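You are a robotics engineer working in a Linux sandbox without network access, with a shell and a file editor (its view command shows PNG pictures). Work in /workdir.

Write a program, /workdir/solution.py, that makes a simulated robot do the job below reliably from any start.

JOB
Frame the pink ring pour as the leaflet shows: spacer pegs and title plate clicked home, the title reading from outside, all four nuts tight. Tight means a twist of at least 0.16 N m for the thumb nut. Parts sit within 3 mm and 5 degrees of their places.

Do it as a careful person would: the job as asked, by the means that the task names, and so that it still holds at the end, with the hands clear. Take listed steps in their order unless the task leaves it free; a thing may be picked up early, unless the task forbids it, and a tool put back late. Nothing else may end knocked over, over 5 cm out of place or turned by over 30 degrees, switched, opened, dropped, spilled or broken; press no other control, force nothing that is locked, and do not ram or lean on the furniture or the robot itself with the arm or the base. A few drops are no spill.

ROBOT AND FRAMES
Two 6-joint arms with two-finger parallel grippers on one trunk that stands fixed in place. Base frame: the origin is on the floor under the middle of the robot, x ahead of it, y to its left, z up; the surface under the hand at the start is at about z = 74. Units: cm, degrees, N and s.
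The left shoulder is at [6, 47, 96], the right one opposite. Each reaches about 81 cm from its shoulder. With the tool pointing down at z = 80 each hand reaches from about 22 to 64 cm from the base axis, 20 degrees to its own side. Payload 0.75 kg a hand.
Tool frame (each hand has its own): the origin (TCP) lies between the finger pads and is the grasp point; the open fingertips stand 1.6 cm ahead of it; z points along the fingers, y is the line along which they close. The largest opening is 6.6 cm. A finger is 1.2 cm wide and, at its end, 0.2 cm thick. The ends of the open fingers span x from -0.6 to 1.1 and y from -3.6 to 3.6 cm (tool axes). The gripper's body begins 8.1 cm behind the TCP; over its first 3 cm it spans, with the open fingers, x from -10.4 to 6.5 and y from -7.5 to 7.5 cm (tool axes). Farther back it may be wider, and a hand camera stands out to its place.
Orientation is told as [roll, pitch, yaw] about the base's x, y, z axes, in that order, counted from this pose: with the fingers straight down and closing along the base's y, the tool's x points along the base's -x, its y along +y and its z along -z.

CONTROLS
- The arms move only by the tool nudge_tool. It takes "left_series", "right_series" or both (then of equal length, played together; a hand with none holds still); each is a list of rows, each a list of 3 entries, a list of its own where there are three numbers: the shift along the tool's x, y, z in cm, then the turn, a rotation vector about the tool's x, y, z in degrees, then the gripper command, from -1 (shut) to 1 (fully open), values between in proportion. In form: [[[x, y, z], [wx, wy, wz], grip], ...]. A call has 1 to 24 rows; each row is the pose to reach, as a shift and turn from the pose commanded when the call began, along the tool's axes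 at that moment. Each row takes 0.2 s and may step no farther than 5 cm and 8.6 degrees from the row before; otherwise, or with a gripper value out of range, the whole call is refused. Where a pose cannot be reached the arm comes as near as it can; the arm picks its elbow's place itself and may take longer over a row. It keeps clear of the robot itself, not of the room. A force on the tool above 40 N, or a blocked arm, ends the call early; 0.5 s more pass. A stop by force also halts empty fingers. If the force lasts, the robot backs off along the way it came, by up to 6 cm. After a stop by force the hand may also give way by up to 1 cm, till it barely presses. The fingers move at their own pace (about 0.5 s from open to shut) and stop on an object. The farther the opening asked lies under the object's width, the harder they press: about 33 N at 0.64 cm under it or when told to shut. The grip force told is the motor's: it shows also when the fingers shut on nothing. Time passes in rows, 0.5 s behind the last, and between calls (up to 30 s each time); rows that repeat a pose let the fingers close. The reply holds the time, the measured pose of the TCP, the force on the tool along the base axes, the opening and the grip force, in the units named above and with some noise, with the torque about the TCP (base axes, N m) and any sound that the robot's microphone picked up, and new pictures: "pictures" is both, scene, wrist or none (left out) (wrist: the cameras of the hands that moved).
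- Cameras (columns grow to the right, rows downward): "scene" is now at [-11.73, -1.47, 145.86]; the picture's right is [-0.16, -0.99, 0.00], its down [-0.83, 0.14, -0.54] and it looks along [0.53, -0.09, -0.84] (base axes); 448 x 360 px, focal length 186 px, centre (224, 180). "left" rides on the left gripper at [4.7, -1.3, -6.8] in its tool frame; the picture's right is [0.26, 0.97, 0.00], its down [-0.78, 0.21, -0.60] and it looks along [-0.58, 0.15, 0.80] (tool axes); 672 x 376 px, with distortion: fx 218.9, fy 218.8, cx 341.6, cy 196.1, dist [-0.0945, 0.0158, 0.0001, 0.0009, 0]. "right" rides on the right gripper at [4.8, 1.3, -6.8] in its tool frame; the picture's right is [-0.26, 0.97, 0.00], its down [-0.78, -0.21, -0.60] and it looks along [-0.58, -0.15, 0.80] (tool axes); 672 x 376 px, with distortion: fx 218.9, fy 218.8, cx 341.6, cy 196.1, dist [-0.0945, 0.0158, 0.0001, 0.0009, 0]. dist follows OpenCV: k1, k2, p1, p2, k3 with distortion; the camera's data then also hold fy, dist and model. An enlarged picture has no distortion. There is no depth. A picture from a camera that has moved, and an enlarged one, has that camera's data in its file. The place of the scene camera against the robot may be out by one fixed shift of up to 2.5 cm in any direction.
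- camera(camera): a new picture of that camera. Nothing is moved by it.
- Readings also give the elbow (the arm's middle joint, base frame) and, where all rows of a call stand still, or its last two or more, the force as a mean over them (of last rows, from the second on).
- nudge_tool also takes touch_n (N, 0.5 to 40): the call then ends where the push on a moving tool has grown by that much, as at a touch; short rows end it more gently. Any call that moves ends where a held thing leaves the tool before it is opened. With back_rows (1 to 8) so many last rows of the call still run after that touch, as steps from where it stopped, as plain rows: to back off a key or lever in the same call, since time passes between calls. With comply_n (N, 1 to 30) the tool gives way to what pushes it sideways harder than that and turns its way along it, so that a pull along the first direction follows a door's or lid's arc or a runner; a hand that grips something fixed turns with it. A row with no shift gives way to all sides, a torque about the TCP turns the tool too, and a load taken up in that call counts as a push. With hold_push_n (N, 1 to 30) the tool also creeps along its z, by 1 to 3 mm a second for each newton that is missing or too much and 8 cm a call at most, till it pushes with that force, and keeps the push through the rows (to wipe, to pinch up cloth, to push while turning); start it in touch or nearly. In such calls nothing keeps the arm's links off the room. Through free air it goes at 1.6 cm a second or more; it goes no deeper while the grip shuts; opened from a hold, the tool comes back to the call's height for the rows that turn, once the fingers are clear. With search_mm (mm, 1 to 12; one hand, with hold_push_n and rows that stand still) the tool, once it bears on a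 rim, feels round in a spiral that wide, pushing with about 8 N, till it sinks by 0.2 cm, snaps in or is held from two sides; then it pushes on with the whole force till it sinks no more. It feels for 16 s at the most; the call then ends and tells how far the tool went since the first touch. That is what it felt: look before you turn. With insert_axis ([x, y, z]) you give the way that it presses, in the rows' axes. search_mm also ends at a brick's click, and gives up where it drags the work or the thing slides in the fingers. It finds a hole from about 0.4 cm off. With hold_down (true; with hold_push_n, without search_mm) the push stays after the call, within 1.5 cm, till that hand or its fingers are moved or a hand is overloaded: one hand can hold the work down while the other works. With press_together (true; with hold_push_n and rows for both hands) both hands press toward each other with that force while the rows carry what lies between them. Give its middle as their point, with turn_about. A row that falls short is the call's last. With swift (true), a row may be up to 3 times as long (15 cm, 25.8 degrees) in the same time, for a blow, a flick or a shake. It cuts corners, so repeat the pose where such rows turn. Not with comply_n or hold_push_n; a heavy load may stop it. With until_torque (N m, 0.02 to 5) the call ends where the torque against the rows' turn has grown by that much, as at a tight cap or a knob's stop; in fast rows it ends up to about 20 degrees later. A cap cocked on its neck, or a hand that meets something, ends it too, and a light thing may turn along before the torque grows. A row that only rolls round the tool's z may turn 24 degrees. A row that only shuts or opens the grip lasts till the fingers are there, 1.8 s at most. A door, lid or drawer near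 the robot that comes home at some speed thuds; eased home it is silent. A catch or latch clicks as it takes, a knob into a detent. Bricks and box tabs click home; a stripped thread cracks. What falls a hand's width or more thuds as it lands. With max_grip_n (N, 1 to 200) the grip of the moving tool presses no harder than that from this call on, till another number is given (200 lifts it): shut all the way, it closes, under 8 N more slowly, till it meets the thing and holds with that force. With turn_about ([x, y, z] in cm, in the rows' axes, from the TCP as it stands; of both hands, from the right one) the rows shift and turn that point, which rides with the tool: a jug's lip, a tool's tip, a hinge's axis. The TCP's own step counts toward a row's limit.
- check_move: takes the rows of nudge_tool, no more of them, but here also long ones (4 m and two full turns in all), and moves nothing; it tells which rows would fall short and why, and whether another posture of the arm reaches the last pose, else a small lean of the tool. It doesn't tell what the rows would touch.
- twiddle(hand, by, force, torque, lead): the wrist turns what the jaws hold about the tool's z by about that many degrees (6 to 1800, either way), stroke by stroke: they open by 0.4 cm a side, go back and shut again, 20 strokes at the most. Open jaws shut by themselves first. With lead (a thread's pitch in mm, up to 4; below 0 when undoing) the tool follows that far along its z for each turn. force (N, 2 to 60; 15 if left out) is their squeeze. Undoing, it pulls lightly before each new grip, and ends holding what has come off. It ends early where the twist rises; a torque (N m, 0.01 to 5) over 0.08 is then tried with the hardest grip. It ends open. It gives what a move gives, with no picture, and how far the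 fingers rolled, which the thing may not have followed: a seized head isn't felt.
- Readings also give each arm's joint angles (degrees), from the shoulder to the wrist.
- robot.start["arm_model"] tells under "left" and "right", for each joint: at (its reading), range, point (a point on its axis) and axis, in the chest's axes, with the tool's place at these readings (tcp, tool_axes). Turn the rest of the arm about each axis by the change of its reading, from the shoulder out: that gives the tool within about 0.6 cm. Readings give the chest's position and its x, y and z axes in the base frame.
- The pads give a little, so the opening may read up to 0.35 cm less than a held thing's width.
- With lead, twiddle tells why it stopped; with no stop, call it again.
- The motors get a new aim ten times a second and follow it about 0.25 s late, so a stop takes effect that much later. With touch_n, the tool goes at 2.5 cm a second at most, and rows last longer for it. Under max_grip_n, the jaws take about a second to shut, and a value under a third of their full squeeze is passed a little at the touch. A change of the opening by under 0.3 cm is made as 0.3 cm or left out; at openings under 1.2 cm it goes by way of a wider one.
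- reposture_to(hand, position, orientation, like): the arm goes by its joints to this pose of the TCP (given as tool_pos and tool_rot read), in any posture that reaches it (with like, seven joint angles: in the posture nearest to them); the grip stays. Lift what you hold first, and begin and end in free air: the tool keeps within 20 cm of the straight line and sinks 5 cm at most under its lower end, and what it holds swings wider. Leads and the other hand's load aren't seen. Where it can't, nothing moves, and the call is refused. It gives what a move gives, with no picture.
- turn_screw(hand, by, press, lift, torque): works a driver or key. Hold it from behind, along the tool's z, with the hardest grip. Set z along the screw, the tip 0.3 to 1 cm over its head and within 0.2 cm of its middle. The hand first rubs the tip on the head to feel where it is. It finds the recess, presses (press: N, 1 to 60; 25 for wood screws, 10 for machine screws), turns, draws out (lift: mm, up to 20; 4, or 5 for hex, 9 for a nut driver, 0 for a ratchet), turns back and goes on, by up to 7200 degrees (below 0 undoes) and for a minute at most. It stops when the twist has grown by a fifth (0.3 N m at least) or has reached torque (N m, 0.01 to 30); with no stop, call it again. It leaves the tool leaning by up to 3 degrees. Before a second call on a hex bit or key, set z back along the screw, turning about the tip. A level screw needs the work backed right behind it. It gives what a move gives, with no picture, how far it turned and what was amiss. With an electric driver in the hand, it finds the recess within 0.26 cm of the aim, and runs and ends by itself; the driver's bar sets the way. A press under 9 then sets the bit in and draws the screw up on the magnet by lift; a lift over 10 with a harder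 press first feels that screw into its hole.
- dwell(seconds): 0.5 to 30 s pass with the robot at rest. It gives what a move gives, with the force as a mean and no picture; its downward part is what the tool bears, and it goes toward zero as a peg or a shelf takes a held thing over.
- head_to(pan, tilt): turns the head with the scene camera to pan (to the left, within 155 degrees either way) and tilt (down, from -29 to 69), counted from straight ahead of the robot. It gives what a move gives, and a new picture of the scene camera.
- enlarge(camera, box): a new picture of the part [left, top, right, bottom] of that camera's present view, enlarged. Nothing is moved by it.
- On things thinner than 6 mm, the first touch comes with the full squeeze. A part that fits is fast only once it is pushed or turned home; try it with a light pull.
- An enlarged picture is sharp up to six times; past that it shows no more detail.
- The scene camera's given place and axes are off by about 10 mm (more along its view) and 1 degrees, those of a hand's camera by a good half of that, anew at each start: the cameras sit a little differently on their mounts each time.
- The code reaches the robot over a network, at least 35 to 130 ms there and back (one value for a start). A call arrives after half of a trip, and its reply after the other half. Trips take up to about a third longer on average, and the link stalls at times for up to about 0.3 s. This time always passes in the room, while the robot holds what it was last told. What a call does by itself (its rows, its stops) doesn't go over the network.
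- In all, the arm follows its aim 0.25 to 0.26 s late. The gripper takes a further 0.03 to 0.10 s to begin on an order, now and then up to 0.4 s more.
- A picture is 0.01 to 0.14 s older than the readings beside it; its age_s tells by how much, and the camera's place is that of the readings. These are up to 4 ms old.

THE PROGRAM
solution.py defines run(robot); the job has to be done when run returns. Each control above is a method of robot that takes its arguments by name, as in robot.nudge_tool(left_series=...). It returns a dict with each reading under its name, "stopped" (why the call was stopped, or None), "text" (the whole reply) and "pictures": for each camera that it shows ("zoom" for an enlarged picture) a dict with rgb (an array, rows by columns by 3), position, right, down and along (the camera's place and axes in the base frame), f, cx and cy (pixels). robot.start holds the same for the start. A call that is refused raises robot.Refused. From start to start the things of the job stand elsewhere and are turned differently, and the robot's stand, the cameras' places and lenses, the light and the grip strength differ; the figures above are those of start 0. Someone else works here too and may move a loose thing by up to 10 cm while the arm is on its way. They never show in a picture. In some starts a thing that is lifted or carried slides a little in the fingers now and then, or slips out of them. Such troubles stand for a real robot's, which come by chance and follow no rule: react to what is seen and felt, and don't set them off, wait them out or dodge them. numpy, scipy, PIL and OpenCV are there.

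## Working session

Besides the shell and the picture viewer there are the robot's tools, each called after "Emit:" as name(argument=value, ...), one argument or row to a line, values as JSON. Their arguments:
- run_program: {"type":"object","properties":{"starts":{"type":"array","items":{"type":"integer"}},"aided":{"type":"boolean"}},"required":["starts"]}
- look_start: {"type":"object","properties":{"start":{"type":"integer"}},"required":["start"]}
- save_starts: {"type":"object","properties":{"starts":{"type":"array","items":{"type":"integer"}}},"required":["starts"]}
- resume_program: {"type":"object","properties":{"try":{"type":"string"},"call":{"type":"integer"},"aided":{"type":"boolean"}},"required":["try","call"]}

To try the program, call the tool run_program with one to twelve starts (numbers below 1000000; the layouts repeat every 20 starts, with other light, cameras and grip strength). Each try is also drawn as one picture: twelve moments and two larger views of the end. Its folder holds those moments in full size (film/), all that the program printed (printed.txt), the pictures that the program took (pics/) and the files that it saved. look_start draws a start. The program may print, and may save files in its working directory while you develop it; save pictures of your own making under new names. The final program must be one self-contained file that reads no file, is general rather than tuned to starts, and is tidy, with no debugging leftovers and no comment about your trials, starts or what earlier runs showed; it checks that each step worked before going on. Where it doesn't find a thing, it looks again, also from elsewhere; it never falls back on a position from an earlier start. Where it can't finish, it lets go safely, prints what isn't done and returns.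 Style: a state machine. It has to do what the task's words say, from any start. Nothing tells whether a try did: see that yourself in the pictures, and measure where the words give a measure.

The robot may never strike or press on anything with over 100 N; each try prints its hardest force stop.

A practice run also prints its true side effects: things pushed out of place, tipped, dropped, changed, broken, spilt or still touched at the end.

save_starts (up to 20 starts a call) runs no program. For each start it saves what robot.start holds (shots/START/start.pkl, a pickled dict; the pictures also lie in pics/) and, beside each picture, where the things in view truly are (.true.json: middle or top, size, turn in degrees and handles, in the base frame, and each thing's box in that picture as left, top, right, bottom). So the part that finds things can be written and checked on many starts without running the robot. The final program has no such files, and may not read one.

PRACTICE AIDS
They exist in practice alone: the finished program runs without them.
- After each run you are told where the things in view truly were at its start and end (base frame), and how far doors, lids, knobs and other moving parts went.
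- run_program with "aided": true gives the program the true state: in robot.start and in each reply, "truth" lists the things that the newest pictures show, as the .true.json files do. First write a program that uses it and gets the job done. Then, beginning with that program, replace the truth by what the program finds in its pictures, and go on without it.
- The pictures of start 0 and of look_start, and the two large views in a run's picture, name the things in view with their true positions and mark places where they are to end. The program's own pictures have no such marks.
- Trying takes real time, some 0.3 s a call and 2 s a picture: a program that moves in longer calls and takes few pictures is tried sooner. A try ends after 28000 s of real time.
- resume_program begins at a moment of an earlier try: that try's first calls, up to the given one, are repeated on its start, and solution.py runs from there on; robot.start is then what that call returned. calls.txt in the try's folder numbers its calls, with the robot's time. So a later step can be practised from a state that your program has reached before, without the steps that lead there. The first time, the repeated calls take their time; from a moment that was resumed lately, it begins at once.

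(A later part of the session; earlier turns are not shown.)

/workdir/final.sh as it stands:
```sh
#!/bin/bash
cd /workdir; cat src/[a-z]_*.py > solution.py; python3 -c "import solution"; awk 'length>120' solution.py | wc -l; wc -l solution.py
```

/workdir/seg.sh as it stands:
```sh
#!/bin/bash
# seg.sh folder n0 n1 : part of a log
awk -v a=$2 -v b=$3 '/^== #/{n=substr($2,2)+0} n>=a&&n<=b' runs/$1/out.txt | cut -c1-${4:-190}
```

View /workdir/runs/056_start118/film.png

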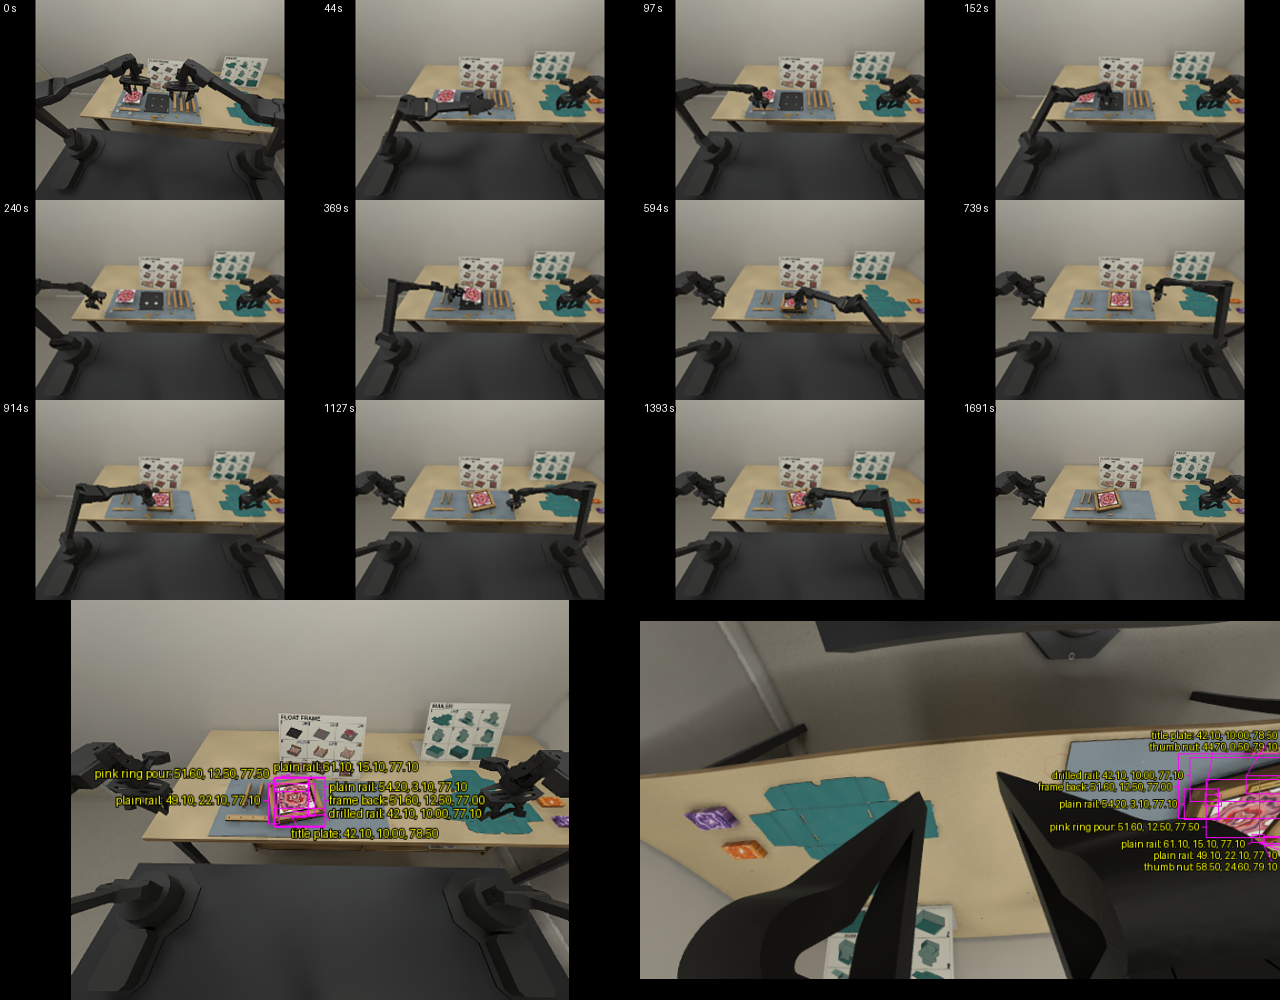

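```bash
cd /workdir && cat src/j_fitting.py
```

```text
# ---------------------------------------------------------------------------- fitting the parts

TIGHT, SNUG = 0.22, 0.1  # N m
PITCH, STROKE, NUT_OPENING = 0.1, 138, 3.6

# The hand's ways under the picture's edge and out again, as arguments of `edgewise`; the last has step and rest too.
UNDER_ON_BARS = ((9.8, 1.6, 21), (9.2, -0.85, 20), (5.2, -0.9, 20))
UNDER_ON_FRAME = ((9.4, 2.2, 33), (8.9, -0.35, 33), (7.2, -0.45, 26), (5.2, -0.35, 22))
DRAWING_OUT = ((6.2, -0.3, 23, 0.3, 2), (7.2, -0.4, 26, 0.4, 0), (8.6, -0.3, 33, 0.4, 0), (9.6, 6.2, 33, 1.5, 0))


def edgewise(y, z, pitch, skew, width=WIDEST):
    """The tool pose that points at the picture's left edge and has its lower fingertip at (0, y, z)."""
    R = turn((pitch, 0, 0)) @ rot_z(skew) @ turn((90, 0, 0))
    return pose(R, np.array([0, y, z + 1.5 * R[2, 0]]) - R @ (TIP - [0, width / 2, 0]))


def propped(angle):
    """The picture with its left edge raised, and the rim of its right edge against the pegs' cones."""
    return shift(0, -5.45, 0) @ twist([0, 0, 0, angle, 0, 0]) @ shift(0, 5.55, 0)


class Fitter:
    """Puts each kind of part on its seat and makes it fast. `fast` tells whether the last one clicked or got tight."""

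    def __init__(self, hands):
        self.hands, self.bench = hands, hands.bench
        self.fast, self.torque, self.presses, self.skew = False, TIGHT, 0, 0

    def insert(self, place):
        """Bring the held part into its place on the frame. Tells whether it went in; if so, it has been let go."""
        self.fast, self.torque, self.presses = False, TIGHT, 0
        self.hands.arm.heard.clear()
        skills = {PEGS: self._insert_peg, PAINTINGS: self._insert_painting, NUTS: self._start_nut,
                  PLATES: self._insert_plate}
        return skills.get(self.hands.thing.kind, self._insert_rail)(place)

    def measure(self, seat, wide):
        """Where the part on a seat is, in that seat's axes, as seen by a hand. None if it is not there."""
        hands, bench, kind = self.hands, self.bench, seat.kind
        thing = Thing(kind, bench.back @ seat.pose)
        overhead = bench.locate(hands.arm, wide, [thing.solid()])
        place = thing.pose = bench.seen_back @ seat.pose
        view = hands.view(wide, thing)
        if kind.small or kind is PAINTINGS:
            fit = examine(thing, view, bench.screens())
        else:
            fit = best_fit(Fit(view + overhead, kind.shape, shift(z=z) @ place, (0.1, 0.1, 0.3, 1, 2, 0.5),
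                               others=bench.screens()) for z in (0, 1.3))
        if fit.quality < (SURE if kind.small else 0.5):
            return None
        return min((inverse(place) @ fit.pose @ spin for spin in kind.turns), key=lambda T: abs(yaw_of(T)))

    def judge(self, kind, seen):
        """Whether a measured part is caught on its seat, so that it can be made fast, and whether it is done.

        A part that is home makes no second click, so one that lies flush after two full presses is done too.
        """
        if seen is None:
            return False, False
        off, height, tilt = distance(seen, np.eye(4)), seen[2, 3], tilt_of(seen)
        if kind is PAINTINGS:
            return True, height < 0.35 and near(seen, np.eye(4), 0.22, 2.5)
        if not kind.small:
            return False, off < 0.3 and height < 0.4
        most_off, most_tilt = {PEGS: (0.22, 6.5), PLATES: (0.5, 15), NUTS: (1.1, 15)}[kind]
        caught = off < most_off and tilt < most_tilt and -0.4 < height < 1.2
        pressed_home = self.presses > 1 and height < 0.19 and tilt < most_tilt / 1.6
        return caught, caught and (pressed_home or self.fast and height < 0.28)

    # pegs and plate

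    def _click(self, point):
        """Push harder and harder, until the part snaps in."""
        arm = self.hands.arm
        for force in (5, 10, 14, 18, 22, 26):
            arm.push(-force * UP, point)
            self.fast = "snap" in " ".join(arm.heard)
            if self.fast:
                break

    def _push_in(self, target, pins):
        """Feel the pins, whose tips are at a point of the held part, into their holes and click them home."""
        hands = self.hands
        hands.line_up(target, 1.05, pins)
        hands.bring(target, 0.75, 0.25)
        hands.arm.rub(0.22, 0.4)
        self._click(apply(hands.held, pins))
        if self.fast or hands.height_over(target) < 0.4:
            hands.let_go()
            return True
        hands.arm.push(np.zeros(3), rest=0)
        return False

    def _insert_peg(self, place):
        return self._push_in(self.hands.hover(place, 1.9)[0], (0, 0, -1.5))

    def _insert_plate(self, place):
        """The rail has play on its studs, so its holes are measured on their own."""
        hands, seat = self.hands, LOWER_SEATS[0].pose
        _, view = hands.hover(place, 2.4)
        rail = Fit(view, LOWER_RAIL[:1] + PLATE_HOLES, self.bench.seen_back @ seat, (0.05, 0.05, 0.01, 0.05, 0.05, 0.2),
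                   (8, 5, 3, 3), [hands.thing.solid()])
        return self._push_in(rail.pose @ inverse(seat) @ place, (0, 0, -1.1))

    def _best_tool(self, tools, width, kind):
        """Choose an arm and one of some tool poses, each given with a cost of its own. Gives its index."""
        hands = self.hands
        own_costs, poses = zip(*tools)
        costs = np.array([hands.costs(arm, poses, width, Thing(kind, None)) + own_costs + 2 * (arm is not hands.arm)
                          for arm in hands.arms])
        if costs.min() == np.inf:
            raise Setback("no hand reaches that place on the frame")
        arm, index = np.unravel_index(costs.argmin(), costs.shape)
        hands.use(hands.arms[arm])
        return index

    def press(self, kind, seen):
        """Press the plate or a peg home with the fingertips."""
        width = 1.7 if kind is PEGS else 0
        tools = [(abs(tilt) / 8, levelled(seen, seen[2, 3]) @ holding((0, 0, abs(tilt) / 100), spin, tilt))
                 for spin in range(0, 360, 30) for tilt in range(-36, 37, 12)]
        goal, arm = tools[self._best_tool(tools, width, PLATES)][1], self.hands.arm
        arm.set_opening(width)
        arm.heard.clear()
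        self.hands.go(shift(z=2) @ goal)
        arm.line_up(shift(z=0.25) @ goal)
        arm.move(shift(z=-0.3) @ goal, 0.25, rest=2)
        self._click(TIP)
        self.presses += 1
        arm.push(np.zeros(3), rest=0)
        arm.set_opening(3)
        arm.withdraw(7)

    # rails

    def _insert_rail(self, place):
        """Thread the rail onto its studs, and slide it down bearing outward, so that the laps pass each other."""
        hands = self.hands
        lap = hands.thing.kind.shape[1].low[2]
        top = STUD_TOP - lap
        target, _ = hands.hover(place, top + 1.3)
        hands.line_up(target, top + 0.25, (0, 0, lap), 0.25)
        if hands.feel_down(target, top - 0.7, True) > top - 0.5:
            return False
        outward = shift(*self.bench.back[:3, :3] @ unit(place[:3, 3]) * 0.4)
        hands.arm.move(outward @ hands.arm.goal)
        if hands.feel_down(outward @ target, top - 1.5, False) > top - 1.2 or self._has_tipped():
            return False
        if hands.feel_down(outward @ target, 0.15, False) > 0.45:
            return False
        hands.let_go()
        return True

    def _has_tipped(self):
        """Whether the held rail has tipped in the fingers, as it does when one end stays on the tip of its stud."""
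        hands, thing, wide = self.hands, self.hands.thing, self.hands.arm.look()
        thing.pose, grip = wide.tool @ hands.held, shift(*apply(inverse(hands.held), TIP))
        view = [wide] + self.bench.locate(hands.arm, wide, [thing.solid()])
        fit = best_fit(Fit(view, thing.kind.shape, thing.pose @ grip @ pose(rot_y(pitch)) @ inverse(grip),
                           (0.3, 0.1, 0.3, 0.4, 3, 1), (12, 8, 5, 3, 3), self.bench.screens()) for pitch in (0, -6, 6))
        tipped = fit.quality > 0.5 and tilt_of(fit.pose) > 3.5
        if tipped:
            hands.held = inverse(wide.tool) @ fit.pose
        return tipped

    # nuts

    def _start_nut(self, place):
        """Rub the nut about on its stud's tip until it sinks onto it, and give it a first half turn."""
        hands, arm = self.hands, self.hands.arm
        target, _ = hands.hover(place, 2.3)
        foot = np.array([0, 0, -1.2])
        hands.line_up(target, 1.4, foot)
        hands.bring(target, 1.0, 0.2)
        arm.rub(0.2, 0.55)
        for radius in (0.25, 0.4):
            if hands.height_over(target) > 0.68:
                miss = apply(target, foot) - apply(arm.tool() @ hands.held, foot)
                arm.shift_by_wrist(apply(hands.held, foot), miss * [1, 1, 0])
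                arm.rub(radius, 0.05)
        if hands.height_over(target) > 0.72:
            return False
        hold, angles = inverse(target) @ arm.goal, np.arange(0, np.clip(155 - arm.wrist_roll(), 1, 200), 8)
        arm.follow([target @ flat(0, 0, -PITCH * angle / 360, -angle) @ hold for angle in angles], rest=1)
        hands.let_go()
        return True

    def tighten(self, nut, height):
        """Run a nut down stroke by stroke, from a height over its seat, and turn it slowly once it is snug."""
        hands, place = self.hands, levelled(nut, nut[2, 3] - height)
        tools = [(0, place @ flat(0, 0, 0.1, yaw) @ NUT_GRIP) for yaw in range(0, 360, 45)]
        goal, arm = tools[self._best_tool(tools, 2.0, NUTS)][1], hands.arm
        goal = goal @ flat(0, 0, 0, -arm.side * arm.joints_for(goal)[5])
        arm.set_opening(NUT_OPENING)
        hands.go(shift(z=2.2) @ goal)
        with hands.trying(goal):
            hands.reach_round(goal, NUTS.name)
        arm.relax()
        for _ in range(12):
            if height > 0.12:
                arm.roll_to(-STROKE)
            place, centred = self._centre_on_nut(place, height)
            if not centred:
                break
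            start = arm.wrist_roll()
            hands.shut_on(2.0, NUTS.name)
            snug = arm.roll_to(STROKE, 23 if height > 0.3 else 11.5, until_torque=SNUG)
            height = max(height - PITCH * (arm.wrist_roll() - start) / 360, 0.13)
            arm.open_to(NUT_OPENING)
            if snug:
                self._last_turn()
                break
        arm.withdraw()

    def _centre_on_nut(self, place, height):
        """Keep the open fingers round the nut, which takes the frame along if it is gripped askew."""
        arm = self.hands.arm
        fit = Fit([arm.look()], NUT, shift(z=height) @ place, (0.3, 0.3, 0.1, 1, 1, 0.1), (6, 4, 3, 2))
        if fit.quality > 0.6:
            place = flat(*fit.pose[:2, 3], place[2, 3])
        grip = np.array([0, 0, 1.2])
        miss = (place[:3, 3] - apply(arm.tool(), grip)) * [1, 1, 0]
        if 0.1 < np.linalg.norm(miss) < 0.6:
            arm.shift_by_wrist(grip, miss)
        over_rail = apply(arm.tool(), TIP)[2] - place[2, 3] + 1.2
        return place, np.linalg.norm(miss) < 0.6 and 0.1 < over_rail < 0.75

    def _last_turn(self):
        arm = self.hands.arm
        if arm.wrist_roll() > 60:
            arm.roll_to(60)
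        self.hands.shut_on(2.0, NUTS.name)
        torque, self.torque = self.torque, max(self.torque - 0.015, 0.19)
        self.fast = arm.roll_to(arm.wrist_roll() + 39, 3, until_torque=torque)
        arm.open_to(NUT_OPENING)

    # the picture

    def _best_skew(self, arm, origin, path):
        """How far askew the hand must come so as to reach both the picture and its place."""
        place = self.bench.back @ PAINTING_SEAT.pose
        ways = [(origin, way) for way in path] + [(place, way[:3]) for way in DRAWING_OUT]
        return max((0, 5, 10, 15), key=lambda skew: min(9, *(arm.slack(T @ edgewise(*way, skew)) for T, way in ways)))

    def take_painting(self, thing):
        """The picture is wider than the hand opens, so the left hand takes it by its edge, from the side."""
        hands, arm = self.hands, self.hands.arms[0]
        arm.set_opening(WIDEST)
        fit = examine(thing, [hands.look_from(apply(thing.pose, (0, 2, 1.8)), 12, [arm])], ())
        if fit.quality < 0.6:
            hands.failures.append(arm.goal)
            raise Setback("the picture is not where it was seen")
        path, foot = UNDER_ON_BARS, fit.pose
        if self.bench.is_over_frame(thing):
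            path, foot = UNDER_ON_FRAME, self.bench.seen_back @ PAINTING_SEAT.pose
        T = thing.pose = levelled(fit.pose, foot[2, 3])
        skew = self.skew = self._best_skew(arm, T, path)
        above, beside, *under = (T @ edgewise(*way, skew) for way in path)
        arm.travel(above, CARRY_HEIGHT + 2.5, rest=2)
        arm.line_up(beside, TIP - [0, WIDEST / 2, 0], tolerance=0.2, spin_tolerance=3)
        for goal in under:
            arm.move(goal, 0.8, rest=2)
        for width in (5.2, 3.8, 2.6, 0):
            arm.open_to(width)
        if abs(arm.width - 1.75) > 0.4:
            raise Setback("the fingers missed the picture")
        hands.lift(thing, inverse(edgewise(4.85, 0.9, 0, skew, 0)), shift(z=4.8) @ arm.goal)

    def _insert_painting(self, place):
        target, _ = self.hands.hover(place @ propped(19), 4.4)
        self.hands.line_up(target, 1.3, (0, -5.55, 0), 0.8)
        self.lay_painting(target @ inverse(propped(19)))
        return True

    def lay_painting(self, place):
        """Set the picture's right edge down, lower its left edge, and draw the lower finger out from under it."""
        hands, arm = self.hands, self.hands.arm
        hands.bring(place @ propped(19), 0, 0.3)
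        lower, higher = (apply(place @ propped(angle), (0, 5.5, 0.9)) for angle in (12, 19))
        lowered = shift(*lower - higher) @ arm.goal
        arm.move(lowered, 0.3, rest=2)
        hands.thing = None
        for width in (2.4, 3.2, 4.2, 5.4, WIDEST):
            arm.open_to(width)
            if arm.tool()[2, 3] > lowered[2, 3] + 0.55:
                arm.move(shift(z=-0.3) @ arm.goal, rest=2)
        for y, z, pitch, step, rest in DRAWING_OUT:
            arm.move(place @ edgewise(y, z, pitch, self.skew), step, rest)

    def nudge_painting(self, seen):
        """Push the edge that stands out most to its place, and upward, so that the picture drops over the cones."""
        place, pushes = self.bench.seen_back @ PAINTING_SEAT.pose, []
        for side in (flat(0, 0, 0, yaw) for yaw in range(0, 360, 90)):
            for point in ((7.6, -4.5, 0), (7.6, 0, 0), (7.6, 4.5, 0)):
                excess, _, rise = apply(inverse(place @ side) @ seen @ side, point) - point
                pushes += [(abs(tilt) / 12 + abs(point[1]) / 20 - 12 * excess, excess, place @ side,
                            holding((7.75, point[1], max(rise, 0) + 0.9), spin, tilt))
                           for spin in (-90, 90) for tilt in (-24, -12, 0, 12, 24)]
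        tools = [(cost, side @ touch) for cost, _, side, touch in pushes]
        _, excess, side, touch = pushes[self._best_tool(tools, 0, PLATES)]
        arm, start = self.hands.arm, side @ shift(excess + 0.7) @ touch
        arm.set_opening(0)
        self.hands.go(shift(z=3) @ start)
        arm.line_up(start, tolerance=0.15, spin_tolerance=4)
        arm.move(side @ shift(excess) @ touch, 0.15)
        arm.move(side @ shift(-0.15, 0, 0.6) @ touch, 0.15, rest=3)
        arm.move(side @ shift(0.6, 0, 0.6) @ touch, 0.4)
        arm.withdraw()
```

```bash
cd /workdir && for d in runs/056_start*; do echo "$d clicks: $(grep -ci 'click' $d/out.txt)"; done; grep -i "click\|measured #.*\(peg\|picture\)" runs/056_start118/out.txt | cut -c1-200; echo; grep -i "click\|measured #.*\(peg\|picture\)" runs/056_start100/out.txt | cut -c1-200; grep -h "torque\|twist" runs/056_start118/out.txt | cut -c1-260 | tail -20
```

```text
runs/056_start100 clicks: 0
runs/056_start102 clicks: 0
runs/056_start104 clicks: 0
runs/056_start106 clicks: 0
runs/056_start111 clicks: 0
runs/056_start112 clicks: 0
runs/056_start114 clicks: 0
runs/056_start116 clicks: 0
runs/056_start118 clicks: 0
runs/056_start137 clicks: 0
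  measured #92 spacer peg [ 0.1  -0.13  0.2   0.19  7.56] fast False
  measured #96 spacer peg [ 0.11 -0.15  0.21 -0.08  7.69] fast False
  measured #126 spacer peg [-0.01  0.    0.06 -0.    0.03] fast True
  measured #162 spacer peg [-0.01  0.    0.07 -0.    0.88] fast True
  measured #198 spacer peg [-0.04 -0.04  0.17 -0.02  2.36] fast True
  measured #230 spacer peg [-0.09  0.08  0.11  0.05  3.34] fast True
  measured #275 picture [ 0.   -0.01  0.05  0.22  0.69] fast False

  measured #84 spacer peg [-0.01 -0.    0.04  0.    0.6 ] fast True
  measured #114 spacer peg [-0.01 -0.04  0.05 -0.    0.44] fast True
  measured #171 spacer peg [-0.02  0.    0.07  0.    0.25] fast True
  measured #223 spacer peg [-0.08 -0.1   0.15 -0.07  4.33] fast True
  measured #264 picture [-0.04  0.05  0.03 -0.04  0.9 ] fast False
    #580 878s nudge_tool: stopped in row 13 (right hand): the torque grew by the amount asked; the commanded pose is now the measured one
    roll #580 138 j6 -10 z 80.50 w 1.76 stopped in row 13 (right hand): the torque grew by the amount asked; the commanded pose is now the measured one
    #583 882s nudge_tool: stopped in row 4 (right hand): the torque grew by the amount asked; the commanded pose is now the measured one
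    roll #583 28 j6 -3 z 80.50 w 1.76 stopped in row 4 (right hand): the torque grew by the amount asked; the commanded pose is now the measured one
    #670 1054s nudge_tool: stopped in row 13 (left hand): the torque grew by the amount asked; the commanded pose is now the measured one
    roll #670 138 j6 -3 z 80.55 w 1.76 stopped in row 13 (left hand): the torque grew by the amount asked; the commanded pose is now the measured one
    #673 1060s nudge_tool: stopped in row 7 (left hand): the torque grew by the amount asked; the commanded pose is now the measured one
    roll #673 41 j6 -17 z 80.55 w 1.76 stopped in row 7 (left hand): the torque grew by the amount asked; the commanded pose is now the measured one
    #805 1264s nudge_tool: stopped in row 11 (right hand): the torque grew by the amount asked; the commanded pose is now the measured one
    roll #805 138 j6 -32 z 80.50 w 1.76 stopped in row 11 (right hand): the torque grew by the amount asked; the commanded pose is now the measured one
    #808 1268s nudge_tool: stopped in row 4 (right hand): the torque grew by the amount asked; the commanded pose is now the measured one
    roll #808 6 j6 -26 z 80.52 w 1.76 stopped in row 4 (right hand): the torque grew by the amount asked; the commanded pose is now the measured one
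    #1006 1568s nudge_tool: stopped in row 13 (right hand): the torque grew by the amount asked; the commanded pose is now the measured one
    roll #1006 138 j6 -0 z 80.43 w 1.76 stopped in row 13 (right hand): the torque grew by the amount asked; the commanded pose is now the measured one
    #1009 1573s nudge_tool: stopped in row 6 (right hand): the torque grew by the amount asked; the commanded pose is now the measured one
    roll #1009 38 j6 12 z 80.45 w 1.76 stopped in row 6 (right hand): the torque grew by the amount asked; the commanded pose is now the measured one
```

```bash
cd /workdir && for d in runs/056_start*; do echo "$d snaps: $(grep -c 'snap' $d/out.txt) cracks: $(grep -ci 'crack\|thud' $d/out.txt) fast-nuts: $(grep 'measured.*thumb nut' $d/out.txt | grep -c 'fast True') pegs: $(grep 'measured.*spacer' $d/out.txt | grep -c 'fast True')"; done; grep -h -i "crack\|thud" runs/056_start*/out.txt | cut -c1-220; ./seg.sh 056_start118 70 130 | cut -c1-230; ./seg.sh 056_start111 95 150 | cut -c1-230;
```

```text
runs/056_start100 snaps: 5 cracks: 0 fast-nuts: 4 pegs: 4
runs/056_start102 snaps: 5 cracks: 0 fast-nuts: 4 pegs: 4
runs/056_start104 snaps: 5 cracks: 0 fast-nuts: 4 pegs: 4
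runs/056_start106 snaps: 5 cracks: 0 fast-nuts: 4 pegs: 4
runs/056_start111 snaps: 5 cracks: 0 fast-nuts: 4 pegs: 4
runs/056_start112 snaps: 5 cracks: 0 fast-nuts: 4 pegs: 4
runs/056_start114 snaps: 5 cracks: 0 fast-nuts: 4 pegs: 4
runs/056_start116 snaps: 5 cracks: 0 fast-nuts: 4 pegs: 4
runs/056_start118 snaps: 5 cracks: 0 fast-nuts: 4 pegs: 4
runs/056_start137 snaps: 5 cracks: 0 fast-nuts: 4 pegs: 4
== #89 141s verify
  watch #91 True [52.01  9.01 75.71 -0.02  0.  ] 0.0s
  locate #91 [51.99  9.   75.74 -0.09  0.05] d [-0.02 -0.01  0.03 -0.01  0.05 -0.07]
  examine spacer peg #92 q 0.99 [47.85 13.13 76.74  0.09  7.58] (was [47.75 13.26 76.54 -0.09  0.05]) 0.4s
  measured #92 spacer peg [ 0.1  -0.13  0.2   0.19  7.56] fast False
== #92 141s verify
  watch #95 True [52.03  9.01 75.71 -0.04  0.  ] 0.0s
  locate #95 [51.99  9.02 75.72 -0.02  0.05] d [-0.04  0.01  0.01  0.04  0.03  0.02]
  examine spacer peg #96 q 0.98 [47.85 13.12 76.74 -0.1   7.74] (was [47.74 13.27 76.53 -0.02  0.05]) 0.4s
  measured #96 spacer peg [ 0.11 -0.15  0.21 -0.08  7.69] fast False
== #96 144s choose
  plan 0.6s back [52.03  9.01 75.71 -0.04  0.  ] seat 2 stay True
== #96 144s take
  best_spot 0.5s spacer peg 3.73 [35.8  23.73 76.11 -0.41  0.  ]
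  examine spacer peg #99 q 0.98 [47.86 13.1  76.75 -0.1   7.72] (was [47.85 13.12 76.74 -0.1   7.74]) 0.4s
  grasp left #105 tip [47.77 13.18 76.12] miss [-0.06 -0.    0.15] rot [ 0.33 -0.04  0.21] F [-2.8  1.2  3.9] w 2.43
== #106 158s insert
  watch #110 True [52.36  8.97 75.71  0.78  0.  ] 4.1s
  locate #110 [52.36  8.97 75.71  0.78  0.  ] d [0. 0. 0. 0. 0. 0.]
  held #110 True [   0.13   -0.06    1.01    0.39 -171.98   -0.38] w 2.43
    bring #111 h 1.35 -> 0.96 F [-6.8  5.1 -1.9]
  lineup 1.03 #116 tip [48.   13.22 76.94] miss [-0.01 -0.01 -0.32] rot [ 0.03  0.38 -0.04] F [-0.7  3.2 -1.1] w 2.43
    bring #117 h 0.75 -> 0.68 F [0.1 0.5 0.1]
    rub #118 r 0.22 tip [48.04 13.21 76.19] F [-1.5  1.2  1.4]
    #120 181s nudge_tool: heard: snap
== #123 186s verify
  watch #125 True [52.31  8.91 75.71 -0.33  0.  ] 0.0s
  locate #125 [52.29  8.89 75.71 -0.28  0.13] d [-0.02 -0.01 -0.    0.03  0.13  0.06]
  examine spacer peg #126 q 1.00 [48.06 13.17 76.58 -0.28  0.14] (was [48.06 13.16 76.52 -0.28  0.13]) 0.4s
  measured #126 spacer peg [-0.01  0.    0.06 -0.    0.03] fast True
== #126 186s choose
  plan 0.4s back [52.31  8.91 75.71 -0.33  0.  ] seat 3 stay True
== #126 186s take
  examine spacer peg #129 q 0.96 [45.7  43.2  76.04 -1.18  0.02] (was [46.15 43.56 76.11 -0.41  0.  ]) 0.4s
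  grasp left #137 tip [45.7  43.16 75.56] miss [ 0.01 -0.04  0.05] rot [ 0.04  0.23 -0.12] F [-1.3  0.   1.3] w 2.43
== #113 180s insert
  watch #117 True [47.52  3.69 75.71 -0.25  0.  ] 0.0s
  locate #117 [47.48  3.68 75.7  -0.15  0.04] d [-0.04 -0.01 -0.01 -0.04 -0.    0.1 ]
  held #117 True [  -0.      0.02    0.59  -98.51 -126.92   11.45] w 2.48
    bring #118 h 1.44 -> 1.41 F [ 4.6 -6.6 -2.5]
  lineup 1.12 #119 tip [43.35  7.91 76.58] miss [-0.01 -0.01 -0.03] rot [ 0.11 -0.42 -0.35] F [-0.1 -0.4  2.3] w 2.50
    bring #120 h 0.75 -> 0.83 F [-1.9  0.6  3.8]
    rub #121 r 0.22 tip [43.42  7.92 76.11] F [-2.8  2.2  4.7]
insert: the spacer peg does not go in
== #128 202s recover
  held #133 True [   0.      0.01    0.61  -98.44 -126.97   12.2 ] w 2.48
    bring #134 h 1.13 -> 1.17 F [ 1.2 -0.9  1.9]
  lineup 0.11 #140 tip [31.33 16.93 75.2 ] miss [0.03 0.   0.01] rot [-0.1  -0.4   0.24] F [-0.9  1.   1.7] w 2.48
    bring #141 h -0.30 -> -0.03 F [-1.9  2.3  7.6]
== #143 225s survey
  watch #145 True [47.59  3.66 75.71 -0.26  0.  ] 0.0s
  survey 2.0s picture [50.4 27.3 -0.1]; drilled rail [ 49.3 -23.5  -0.2]; upper rail [ 49.3 -29.1  -0.2]; lower rail [ 49.4 -12.5  -0.8]; upper rail [ 49.4 -17.8  -0.2]; spacer peg [31.6 16.
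== #148 229s choose
  plan 0.6s back [47.59  3.66 75.71 -0.26  0.  ] seat 2 stay True
== #148 229s take
  examine spacer peg #151 q 1.00 [31.2  16.83 76.16 -0.23  0.23] (was [31.61 16.86 76.11 -0.16  0.  ]) 0.3s
  grasp left #157 tip [31.06 16.71 75.51] miss [-0.15 -0.12  0.09] rot [-0.07  0.3  -0.18] F [-0.4  0.   1.6] w 2.45
```

```bash
cd /workdir && ./final.sh && cmp solution.py clean_056.py && cat src/a_geometry.py && sed -n 75,333p src/c_arm.py
```

```text
0
2441 solution.py
"""Frame the pink ring pour as the leaflet shows.

Lengths are in cm and angles in degrees. Poses are 4 x 4 matrices in the base frame.
"""
import re
from contextlib import contextmanager

import cv2
import numpy as np
from scipy.optimize import least_squares
from scipy.spatial import ConvexHull
from scipy.spatial.transform import Rotation


class Setback(Exception):
    """A step did not work out. The state machine lets go, looks again and retries."""


# ---------------------------------------------------------------------------- geometry

UP = np.array([0.0, 0.0, 1.0])
TOOL_DOWN = np.diag([-1.0, 1.0, -1.0])


def pose(R=None, p=(0, 0, 0)):
    T = np.eye(4)
    T[:3, 3] = p
    if R is not None:
        T[:3, :3] = R
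    return T


def shift(x=0.0, y=0.0, z=0.0):
    return pose(None, (x, y, z))


def inverse(T):
    return pose(T[:3, :3].T, -T[:3, :3].T @ T[:3, 3])


def apply(T, points):
    return np.asarray(points, float) @ T[:3, :3].T + T[:3, 3]


def unit(v):
    return v / np.maximum(np.linalg.norm(v, axis=-1, keepdims=True), 1e-9)


def turn(vector):
    return Rotation.from_rotvec(np.array(vector, float), degrees=True).as_matrix()


def turn_of(T):
    return Rotation.from_matrix(T[:3, :3]).as_rotvec(degrees=True)


def twist(x):
    """The pose made of a shift x[:3] and a rotation vector x[3:]."""
    return pose(turn(x[3:]), x[:3])


def twist_of(T):
    return np.r_[T[:3, 3], turn_of(T)]


def rot_y(angle):
    c, s = np.cos(np.radians(angle)), np.sin(np.radians(angle))
    return np.array([[c, 0, s], [0, 1, 0], [-s, 0, c]])


def rot_z(angle):
    c, s = np.cos(np.radians(angle)), np.sin(np.radians(angle))
    return np.array([[c, -s, 0], [s, c, 0], [0, 0, 1]])


def heading(v):
    return np.degrees(np.arctan2(v[1], v[0]))


def yaw_of(T):
    return heading(T[:3, 0])


def tilt_of(T):
    return np.degrees(np.arccos(np.clip(T[2, 2], -1, 1)))


def wrap(angle, period=360):
    return (angle + period / 2) % period - period / 2


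def flat(x, y, z, yaw=0.0):
    return pose(rot_z(yaw), (x, y, z))


def levelled(T, z):
    return flat(T[0, 3], T[1, 3], z, yaw_of(T))


def lean(azimuth, angle):
    """The rotation that swings a downward direction by `angle` toward `azimuth`."""
    return turn(rot_z(azimuth) @ [0, -angle, 0])


def distance(A, B):
    """How far apart two poses are, seen from above."""
    return float(np.hypot(*(A[:2, 3] - B[:2, 3])))


def angle_between(A, B):
    return np.degrees(np.arccos(np.clip(((A[:3, :3] * B[:3, :3]).sum() - 1) / 2, -1, 1)))


def near(A, B, length, angle):
    return distance(A, B) < length and angle_between(A, B) < angle


def between(A, B, share):
    return pose(A[:3, :3] @ turn(share * turn_of(inverse(A) @ B)), A[:3, 3] + share * (B[:3, 3] - A[:3, 3]))


        return np.array([self.side * heading(wrist), lift, elbow, self.side * heading(f * M[:2, 2]),
                         f * tilt_of(M), self.side * heading([-f * M[2, 0], f * M[2, 1]])])

    def joints_for(self, T):
        return self.backward(T) - self.offsets

    def slack(self, T):
        """How many degrees the joint nearest its limit has left at a true pose; below 0 it is out of reach."""
        true = self.backward(T)
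        q = true - self.offsets
        x, _, z = apply(T, MOTOR).min(0)
        off_body = 8 * min(T[0, 3] - 10 * T[0, 2] - 24, max(x - 21, z - 87.5))
        return min((q - LIMITS[:, 0]).min(), (LIMITS[:, 1] - q).min(), true[2] - LIMITS[2, 0], q[4] - 12, off_body)

    def strain(self, T):
        """How awkward it is for this arm to come to a pose from a little way back."""
        slack = self.slack(T)
        if slack < 4:
            return np.inf
        q = self.joints_for(T @ shift(z=-6))
        if (q < LIMITS[:, 0]).any() or (q > LIMITS[:, 1]).any():
            return np.inf
        return max(25 - slack, 0) / 10 + (self.backward(T)[5] / 120) ** 2

    def stretch(self, T):
        """A cost for working far from the shoulder."""
        return max(np.hypot(*(T[:3, 3] - HAND * T[:3, 2] - self.shoulder)[:2]) - 52, 0) / 4

    def _sag(self, q):
        elbow, wrist, forearm, roll, R = self._chain(q)

        def load(arm, axis):
            return np.cross(arm, -UP) @ axis / 30

        pitch, hand, camera = forearm[:, 1], 10 * R[:, 2], 5 * R[:, 0]
        return np.array([0, 0.54 + load(0.9 * (elbow - self.shoulder), pitch),
                         0.2 + load(0.45 * (wrist - elbow) + 0.5 * hand, pitch),
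                         load(1.4 * hand - 0.3 * camera, self.side * forearm[:, 2]),
                         load(0.4 * hand - 0.5 * camera, roll[:, 1]) - 0.06, load(0.5 * camera, self.side * R[:, 2])])

    # readings

    def _read(self, reply):
        name = self.name
        R = Rotation.from_euler("xyz", reply[name + "_tool_rot"], degrees=True).as_matrix() @ TOOL_DOWN
        self.joints = self.backward(pose(R, reply[name + "_tool_pos"]))
        self.width, self.force = reply[name + "_width"], np.array(reply[name + "_contact_force"])
        self.stopped, self.text = reply.get("stopped"), reply.get("text", "")
        self.heard += re.findall(r"heard: (.*)", self.text)

    def call(self, control, **arguments):
        reply = getattr(self.robot, control)(**arguments)
        self._read(reply)
        return reply

    def tool(self):
        return self.forward(self.joints + self.offsets)

    def _picture(self, data):
        """A picture of this hand, with its true camera pose and the fingers that stand in its view."""
        picture = Picture(data)
        self.mounts.append(twist_of(inverse(self.forward(self.joints)) @ picture.told))
        picture.mount = twist(np.median(self.mounts, 0))
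        picture.joints = self.backward(picture.told @ inverse(picture.mount))
        picture.tool = self.forward(picture.joints + self.offsets)
        picture.camera = picture.tool @ picture.mount @ self.camera_error
        picture.blockers = [(hand_solids(self.width), picture.tool)]
        return picture

    def look(self):
        return self._picture(self.robot.camera(camera=self.name)["pictures"][self.name])

    def look_closer(self, wide, point, size):
        """An enlarged picture that shows about `size` cm around a point of the present view `wide`."""
        rows, columns = wide.rgb.shape[:2]
        half = np.clip(size / 2 * wide.focal[0] / np.linalg.norm(point - wide.camera[:3, 3]), 32, rows / 2)
        half = np.array([half * 1.3, half])
        centre = np.clip(wide.pixels(point), half, [columns, rows] - half)
        box = [int(v) for v in np.r_[centre - half, centre + half]]
        return self._picture(self.robot.enlarge(camera=self.name, box=box)["pictures"]["zoom"])

    # motion

    def _command(self, q):
        return self.forward(q - self._sag(q) + FRICTION * self.play + self.trim + self.brace)

    def resync(self):
        """In free air: give the motors an aim whose value is known, at the place where the arm is."""
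        self.trim[:], self.brace[:], self.goal = 0, 0, self.tool()
        self.aim = self._command(self.joints)
        angles = Rotation.from_matrix(self.aim[:3, :3] @ TOOL_DOWN).as_euler("xyz", degrees=True)
        self.call("reposture_to", hand=self.name, position=self.aim[:3, 3].tolist(), orientation=angles.tolist(),
                  like=np.insert(self.joints, 2, 0).tolist())
        self.synced = True

    def lose_aim(self):
        """After a stop the robot aims at about the pose that it reads."""
        self.trim[:], self.play[:], self.brace[:] = 0, 0, 0
        self.goal, self.aim, self.synced = self.tool(), self.forward(self.joints), False

    def _check(self):
        if self.stopped or "out of reach" in self.text:
            self.lose_aim()
            raise Setback(f"the {self.name} arm was stopped: {self.stopped or 'out of reach'}")

    def send(self, aims):
        """Play a list of commanded poses."""
        steps = []
        for aim in aims:
            last = steps[-1] if steps else self.aim
            change = twist_of(inverse(last) @ aim)
            n = int(max(np.linalg.norm(change[:3]) / 4.8, np.linalg.norm(change[3:]) / 8.3)) + 1
            steps += [between(last, aim, (i + 1) / n) for i in range(n)]
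        for first in range(0, len(steps), 24):
            batch = steps[first:first + 24]
            changes = [twist_of(inverse(self.aim) @ aim) for aim in batch]
            rows = [[change[:3].tolist(), change[3:].tolist(), self.grip] for change in changes]
            self.call("nudge_tool", **{self.name + "_series": rows})
            self.aim = batch[-1]
            self._check()

    def follow(self, path, rest=0, wobbles=None):
        """Go through a list of true poses, one for each row, and stay at the last for `rest` more rows."""
        aims, before = [], self.joints_for(self.goal)
        for i, T in enumerate(path):
            q = self.joints_for(T)
            self.play = np.clip(self.play + (q - before) / 0.15, -1, 1)
            aims.append(self._command(q + wobbles[i] if wobbles else q))
            before = q
        self.goal = path[-1]
        self.send(aims + aims[-1:] * rest)

    def line(self, goal, step=2.5, swing=6.0):
        change = twist_of(inverse(self.goal) @ goal)
        n = int(max(np.linalg.norm(change[:3]) / step, np.linalg.norm(change[3:]) / swing)) + 1
        return [between(self.goal, goal, (i + 1) / n) for i in range(n)]

    def move(self, goal, step=2.5, rest=0):
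        """Go straight to a true pose."""
        self.follow(self.line(goal, step), rest)

    def _slopes(self, point):
        """How a point of the tool moves, in cm for each degree of each joint."""
        q = self.joints + self.offsets
        here = apply(self.forward(q), point)
        return np.stack([apply(self.forward(q + 0.1 * axis), point) - here for axis in np.eye(6)], 1) / 0.1

    def _steer(self, point, miss, spin):
        """Trim the aim against a miss of a point of the tool. It uses the wrist, which barely sticks."""
        slopes, change = self._slopes(point), np.zeros(6)
        error = self.joints_for(self.goal)[0] - self.joints[0]
        change[0] = error * (abs(error) > 0.25)
        change[3:5] = np.linalg.lstsq(slopes[:, 3:5], miss - slopes @ change, rcond=0.2)[0]
        spin -= turn_of(self.forward(self.joints + self.offsets + change) @ inverse(self.tool()))[2]
        change[5] = self.side * spin / min(self.goal[2, 2], -0.5)
        self.play = np.where(abs(change) > 0.08, np.sign(change), self.play)
        self.trim = np.clip(self.trim + 0.8 * change, -2.5, 2.5)

    def line_up(self, goal, point=TIP, axis=UP, tolerance=0.06, spin_tolerance=1.5):
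        """Come down an axis to a pose in small steps, steering a point of the tool. Tells how far above it ended.

        The arm never goes back up, so the friction in its big joints keeps its direction.
        """
        lift = (apply(self.goal, point) - apply(goal, point)) @ axis
        for _ in range(10):
            miss = apply(goal, point) - apply(self.tool(), point)
            above, spin = -miss @ axis, turn_of(goal @ inverse(self.tool()))[2]
            miss += above * axis
            on_line = np.linalg.norm(miss) < tolerance and abs(spin) < spin_tolerance
            if (on_line and above < 0.12) or lift < -0.8:
                break
            if above > 0.12:
                lift -= min(above, max(0.3, above / 2))
            if not on_line:
                self._steer(point, miss, spin)
            self.follow([shift(*lift * axis) @ goal], rest=2)
        return (apply(self.tool(), point) - apply(goal, point)) @ axis

    def relax(self):
        """Aim the big joints at where they are, so that they do not creep on."""
        self.trim += self.joints_for(self.goal) - self.joints
        self.trim[:3], self.play[:3], self.goal = 0, 0, self.tool()
        self.follow([self.goal])

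    def shift_by_wrist(self, point, miss):
        self._steer(point, miss, 0)
        self.follow([self.goal], rest=1)

    def rub(self, radius, sink):
        """Sink slowly while the wrist rubs the fingertips to and fro, along the lines of a seven-pointed star."""
        slopes = np.linalg.pinv(self._slopes(TIP)[:2, 3:5], 0.2)
        star = [np.zeros(2)] + [rot_z(154 * k)[:2, 0] * radius for k in range(7)] + [np.zeros(2)]
        offsets = [a + share * (b - a) for a, b in zip(star, star[1:]) for share in (0.4, 0.8, 1)]
        wobbles = [np.r_[0, 0, 0, slopes @ offset, 2 * radius * np.sin(np.pi * (i + 1) / 4)]
                   for i, offset in enumerate(offsets)]
        self.follow([shift(z=-sink * (i + 1) / 24) @ self.goal for i in range(24)], wobbles=wobbles)

    def wrist_roll(self):
        return self.side * self.joints[5]

    def roll_to(self, angle, pace=23.0, **options):
        """Turn the hand about its own axis, toward an angle of the last joint. Tells whether the torque ended that."""
        angle = np.clip(angle - self.wrist_roll(), -24 * pace, 24 * pace)
        angles = np.linspace(0, angle, int(np.ceil(abs(angle) / pace - 1e-6)) + 1).tolist()[1:] or [0.0]
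        rows = [[[0, 0, 0], [0, 0, a], self.grip] for a in angles]
        self.call("nudge_tool", **{self.name + "_series": rows}, **options)
        self.aim, self.goal = (T @ flat(0, 0, 0, angles[-1]) for T in (self.aim, self.goal))
        if "torque" in (self.stopped or ""):
            self.lose_aim()
            return True
        self._check()
        return False

    def push(self, force, point=TIP, rest=2):
        """Wind the joints up so that a point of the tool pushes with a force (base axes) without tilting the hand."""
        before, after = self.brace, np.degrees(self._slopes(point)).T @ force / STIFFNESS
        aims, rows = [], int(abs(after - before).max() / 0.5) + 1
        for share in np.linspace(0, 1, rows + 1)[1:]:
            self.brace = before + share * (after - before)
            aims.append(self._command(self.joints_for(self.goal)))
        self.send(aims + aims[-1:] * rest)

    def travel(self, goal, height, rest=0, step=3.5):
        """Rise to `height`, swing round the shoulder to above the goal, and come down to it."""
        start = self.goal
        top = max(height, min(start[2, 3], goal[2, 3]))
        a, b = (shift(z=max(top - T[2, 3], 0)) @ T for T in (start, goal))
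        qa, qb = self.backward(a), self.backward(b)
        n = int(max(np.linalg.norm(a[:3, 3] - b[:3, 3]) / step, abs(qa - qb).max() / (2.1 * step))) + 2
        path = self.line(a, 0.8 * step)
        for share in np.linspace(0, 1, n + 1)[1:]:
            T = self.forward(qa + share * (qb - qa))
            T[2, 3] = max(T[2, 3], a[2, 3] + share * (b[2, 3] - a[2, 3]))
            path.append(T)
        n = int(np.linalg.norm(b[:3, 3] - goal[:3, 3]) / (0.7 * step)) + 1
        path += [between(b, goal, (i + 1) / n) for i in range(n)]
        self.trim[:] = 0
        self.follow(path, rest)

    def set_opening(self, width):
        """The fingers go to this opening during the next move."""
        self.grip = float(np.clip(2 * width / WIDEST - 1, -1, 1))

    def open_to(self, width):
        self.set_opening(width)
        self.send([self.aim] * 2)

    def withdraw(self, way=5.5):
        """Draw the fingers straight back, into free air."""
        self.move(self.goal @ shift(z=-way), 1.2, rest=3)
        if not self.synced:
            self.resync()

    def park(self):
        goal = pose(rot_z(10 * self.side) @ TOOL_DOWN, self.shoulder + [20, 0, 6])
        if distance(self.goal, goal) > 1:
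            self.travel(goal, 88, step=4.5)
```

```bash
cd /workdir && cat src/e_survey.py; cat final.sh; grep -n "print(\|open(\|import \|TODO\|start [0-9]\|trial" solution.py; python3 - <<'E'
import ast,re
src=open('/workdir/solution.py').read(); t=ast.parse(src)
names=[]
for n in ast.walk(t):
    if isinstance(n,(ast.FunctionDef,ast.ClassDef)): names.append(n.name)
    if isinstance(n,ast.Attribute) and isinstance(n.ctx,ast.Store): names.append(n.attr)
    if isinstance(n,ast.Name) and isinstance(n.ctx,ast.Store): names.append(n.id)
    if isinstance(n,ast.arg): names.append(n.arg)
print('once:',[n for n in set(names) if len(re.findall(r'\b%s\b'%n,src))==1])
loads={n.attr for n in ast.walk(t) if isinstance(n,ast.Attribute) and isinstance(n.ctx,ast.Load)}
print('never read:',{n.attr for n in ast.walk(t) if isinstance(n,ast.Attribute) and isinstance(n.ctx,ast.Store)}-loads)
E
```

```text
# ---------------------------------------------------------------------------- finding the way around

TABLE_GUESS = 74.0
HEAD_AIMS = ((0, 50), (0, 42), (12, 50), (-12, 50))


class Overview:
    """The head camera. Its true pose is taken from its view of the frame back."""

    def __init__(self, robot):
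        self.robot, self.correction, self.wide = robot, np.eye(4), None

    def look(self, T, low, high):
        """An enlarged picture of a level patch, given by its corners in the axes of T."""
        self.wide.camera = self.correction @ self.wide.told
        pixels = self.wide.pixels(apply(T, [(x, y, 0) for x in (low[0], high[0]) for y in (low[1], high[1])]))
        box = np.clip([pixels.min(0), pixels.max(0) + 1], 0, self.wide.rgb.shape[1::-1]).astype(int).ravel()
        picture = Picture(self.robot.enlarge(camera="scene", box=box.tolist())["pictures"]["zoom"])
        picture.camera = self.correction @ picture.told
        return picture

    def find_back(self):
        """Look for a dark square on lighter ground. Gives the frame back's pose as this camera has it."""
        self.wide = Picture(self.robot.camera(camera="scene")["pictures"]["scene"])
        z = TABLE_GUESS + 1.7
        grid = np.stack(np.meshgrid(np.arange(20.0, 80), np.arange(-45.0, 46), [z], indexing="ij"), -1)[:, :, 0]
        light = np.log(self.wide.colours(grid).mean(-1) + 5)
        contrast = (cv2.blur(light, (29, 29)) - cv2.blur(light, (21, 21)))[12:-12, 12:-12]
        middle = grid[12:-12, 12:-12][np.unravel_index(contrast.argmax(), contrast.shape)]
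        picture = self.look(flat(*middle), (-18, -18), (20, 18))
        fit = best_back(picture, flat(*middle), 30, (0, -5, 5, -12, 12))
        if fit.quality < 0.7:
            raise Setback("the frame back is not to be seen")
        return fit.pose


def best_back(picture, guess, reach, yaws):
    """Fit the bare frame back, freely in space, from a few first guesses.

    Its near side and its shadow make edges close together, so the best fit is also tried from a little way off.
    """
    freedom, fits = (3, 3, 3, 5, 5, 5), []
    for yaw in yaws:
        start = slide_to_edges(picture, BACK, guess @ flat(0, 0, 0, yaw), reach, keep_level=False)
        fits.append(Fit([picture], BACK, start, freedom, (12, 8, 5, 3, 2, 2)))
        if fits[-1].quality > 0.88:
            break
    for x, y in ((0.3, 0), (0.55, 0), (-0.3, 0), (0, 0.3), (0, -0.3)):
        if best_fit(fits).quality < 0.92:
            fits.append(Fit([picture], BACK, best_fit(fits).pose @ shift(x, y), freedom, (4, 3, 2, 2)))
    return best_fit(fits)


class Calibration:
    """Finds the joints' zero errors, the hand cameras' seats and the frame back's pose from pictures of it."""

    VIEWS = 9
    SPREAD = np.array([3.0] * 6 + [0.5] * 3 + [0.6] * 3)
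    NOISE = np.diag(np.array([0.06] * 3 + [0.15] * 3) ** 2)

    def __init__(self, arms, back):
        self.arms, self.views = arms, []
        self.first = np.r_[back[:2, 3], TABLE_GUESS + 1.7, yaw_of(back)]
        self.errors, self.back = np.zeros(28), flat(*self.first)

    def viewpoints(self, arm):
        """Reachable poses from which the hand sees the frame back, as unlike each other as they can be."""
        rng, centre, poses = np.random.default_rng(0), self.back[:3, 3], []
        outward = heading(centre - arm.shoulder)
        while len(poses) < 150:
            R = (lean(outward + rng.uniform(-50, 50), rng.choice([0, 0, 15, 30]))
                 @ rot_z(outward / 2 + rng.uniform(-80, 80)) @ TOOL_DOWN)
            sight = R @ [-0.4, 0, 0.92]
            T = pose(R, centre + [*rng.uniform(-6, 6, 2), 0] + sight / sight[2] * rng.uniform(11, 19))
            if arm.slack(T) > 8:
                poses.append(T)
        joints = np.array([arm.backward(T) for T in poses]) / [8, 15, 25, 20, 20, 50]
        chosen = [int(np.argmax([T[2, 3] - tilt_of(T @ pose(TOOL_DOWN)) for T in poses]))]
        while len(chosen) < self.VIEWS:
            chosen.append(int(np.linalg.norm(joints[:, None] - joints[chosen], axis=2).min(1).argmax()))
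        return [poses[i] for i in chosen[:1] + sorted(chosen[1:], key=lambda i: joints[i, 5])]

    def learn(self, arm):
        """Tells how many pictures could be used."""
        used = 0
        for goal in self.viewpoints(arm):
            arm.travel(goal, 0, rest=3)
            picture = arm.look()
            fit = best_back(picture, self.back, 64 if used == 0 else 30, (0, -4, 4, -8, 8))
            if fit.quality > 0.65 and fit.count > 80:
                weight = np.linalg.inv(np.linalg.cholesky(fit.spread + self.NOISE))
                self.views.append((arm, picture.joints, picture.mount, inverse(picture.camera) @ fit.pose, weight))
                self.solve()
                arm.goal, used = arm.tool(), used + 1
        return used

    def _take(self, errors):
        for arm, own in zip(self.arms, errors[:24].reshape(2, 12)):
            arm.offsets, arm.camera_error = own[:6].copy(), twist(own[6:])
        self.errors, self.back = errors, flat(*(self.first + errors[24:]))

    def _misses(self, errors):
        self._take(errors)
        misses = []
        for arm, joints, mount, seen, weight in self.views:
            camera = arm.forward(joints + arm.offsets) @ mount @ arm.camera_error
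            misses.append(weight @ twist_of(inverse(self.back) @ camera @ seen))
        return np.concatenate(misses + [errors / np.r_[self.SPREAD, self.SPREAD, 2, 2, 1, 2]])

    def solve(self):
        self._take(least_squares(self._misses, self.errors, loss="soft_l1", f_scale=2.5, max_nfev=12).x)


#!/bin/bash
cd /workdir; cat src/[a-z]_*.py > solution.py; python3 -c "import solution"; awk 'length>120' solution.py | wc -l; wc -l solution.py
5:import re
6:from contextlib import contextmanager
8:import cv2
9:import numpy as np
10:from scipy.optimize import least_squares
11:from scipy.spatial import ConvexHull
12:from scipy.spatial.transform import Rotation
2189:            print(f"{state.__name__}: {setback}")
2434:                print(f"finish: {setback}")
2436:        print("Not done: " + ", ".join(undone) + "." if undone else "The picture is framed.")
once: []
never read: {'outlines', 'force'}
```

```bash
cd /workdir && python3 - <<'E'
import glob,re,collections
n=0
for f in sorted(glob.glob('runs/04*_start*/out.txt')+glob.glob('runs/05*_start*/out.txt')):
    txt=open(f).read(); kind=None; n+=1
    end=re.findall(r'END steps.*',txt)
    for l in txt.split('\n'):
        m=re.match(r'\s+examine (.*?) #',l)
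        if m: kind=m[1]
        m=re.match(r'== #(\d+)',l)
        if m: at=m[1]
        if re.match(r'\w+: .*(left the tool|not to be seen in the fingers)',l): print(f[5:-8],at,kind,'|',l[:70],'|',end[-1][-24:] if end else '')
print(n)
E
```

```text
048_start48 360 upper rail | insert: the right arm was stopped: stopped in row 4 (right hand): the  | backs 2 t 1801 filled 14
048_start49 367 lower rail | insert: the lower rail is not to be seen in the fingers | backs 1 t 1820 filled 14
053_start47 270 drilled rail | insert: the right arm was stopped: stopped in row 1 (right hand): the  | acks 13 t 1243 filled 10
053_start47 544 thumb nut | take: the right arm was stopped: stopped in row 3 (right hand): the he | acks 13 t 1243 filled 10
053_start61 503 upper rail | insert: the right arm was stopped: stopped in row 5 (right hand): the  | backs 3 t 2014 filled 14
053_start62 206 spacer peg | insert: the right arm was stopped: stopped in row 18 (right hand): the | backs 2 t 1645 filled 14
053_start75 127 spacer peg | insert: the left arm was stopped: stopped in row 24 (left hand): the h | tbacks 13 t 380 filled 3
055_start69 398 upper rail | insert: the right arm was stopped: stopped in row 4 (right hand): the  | backs 6 t 2500 filled 14
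055_start69 1282 title plate | stand_up: the left arm was stopped: stopped in row 12 (left hand): the | backs 6 t 2500 filled 14
056_start106 868 thumb nut | fasten: the right arm was stopped: stopped in row 11 (right hand): the | backs 1 t 1775 filled 14
056_start112 940 title plate | insert: the left arm was stopped: stopped in row 5 (left hand): the he | backs 1 t 2102 filled 14
056_start118 894 thumb nut | insert: the right arm was stopped: stopped in row 6 (right hand): the  | backs 1 t 1691 filled 14
65
```

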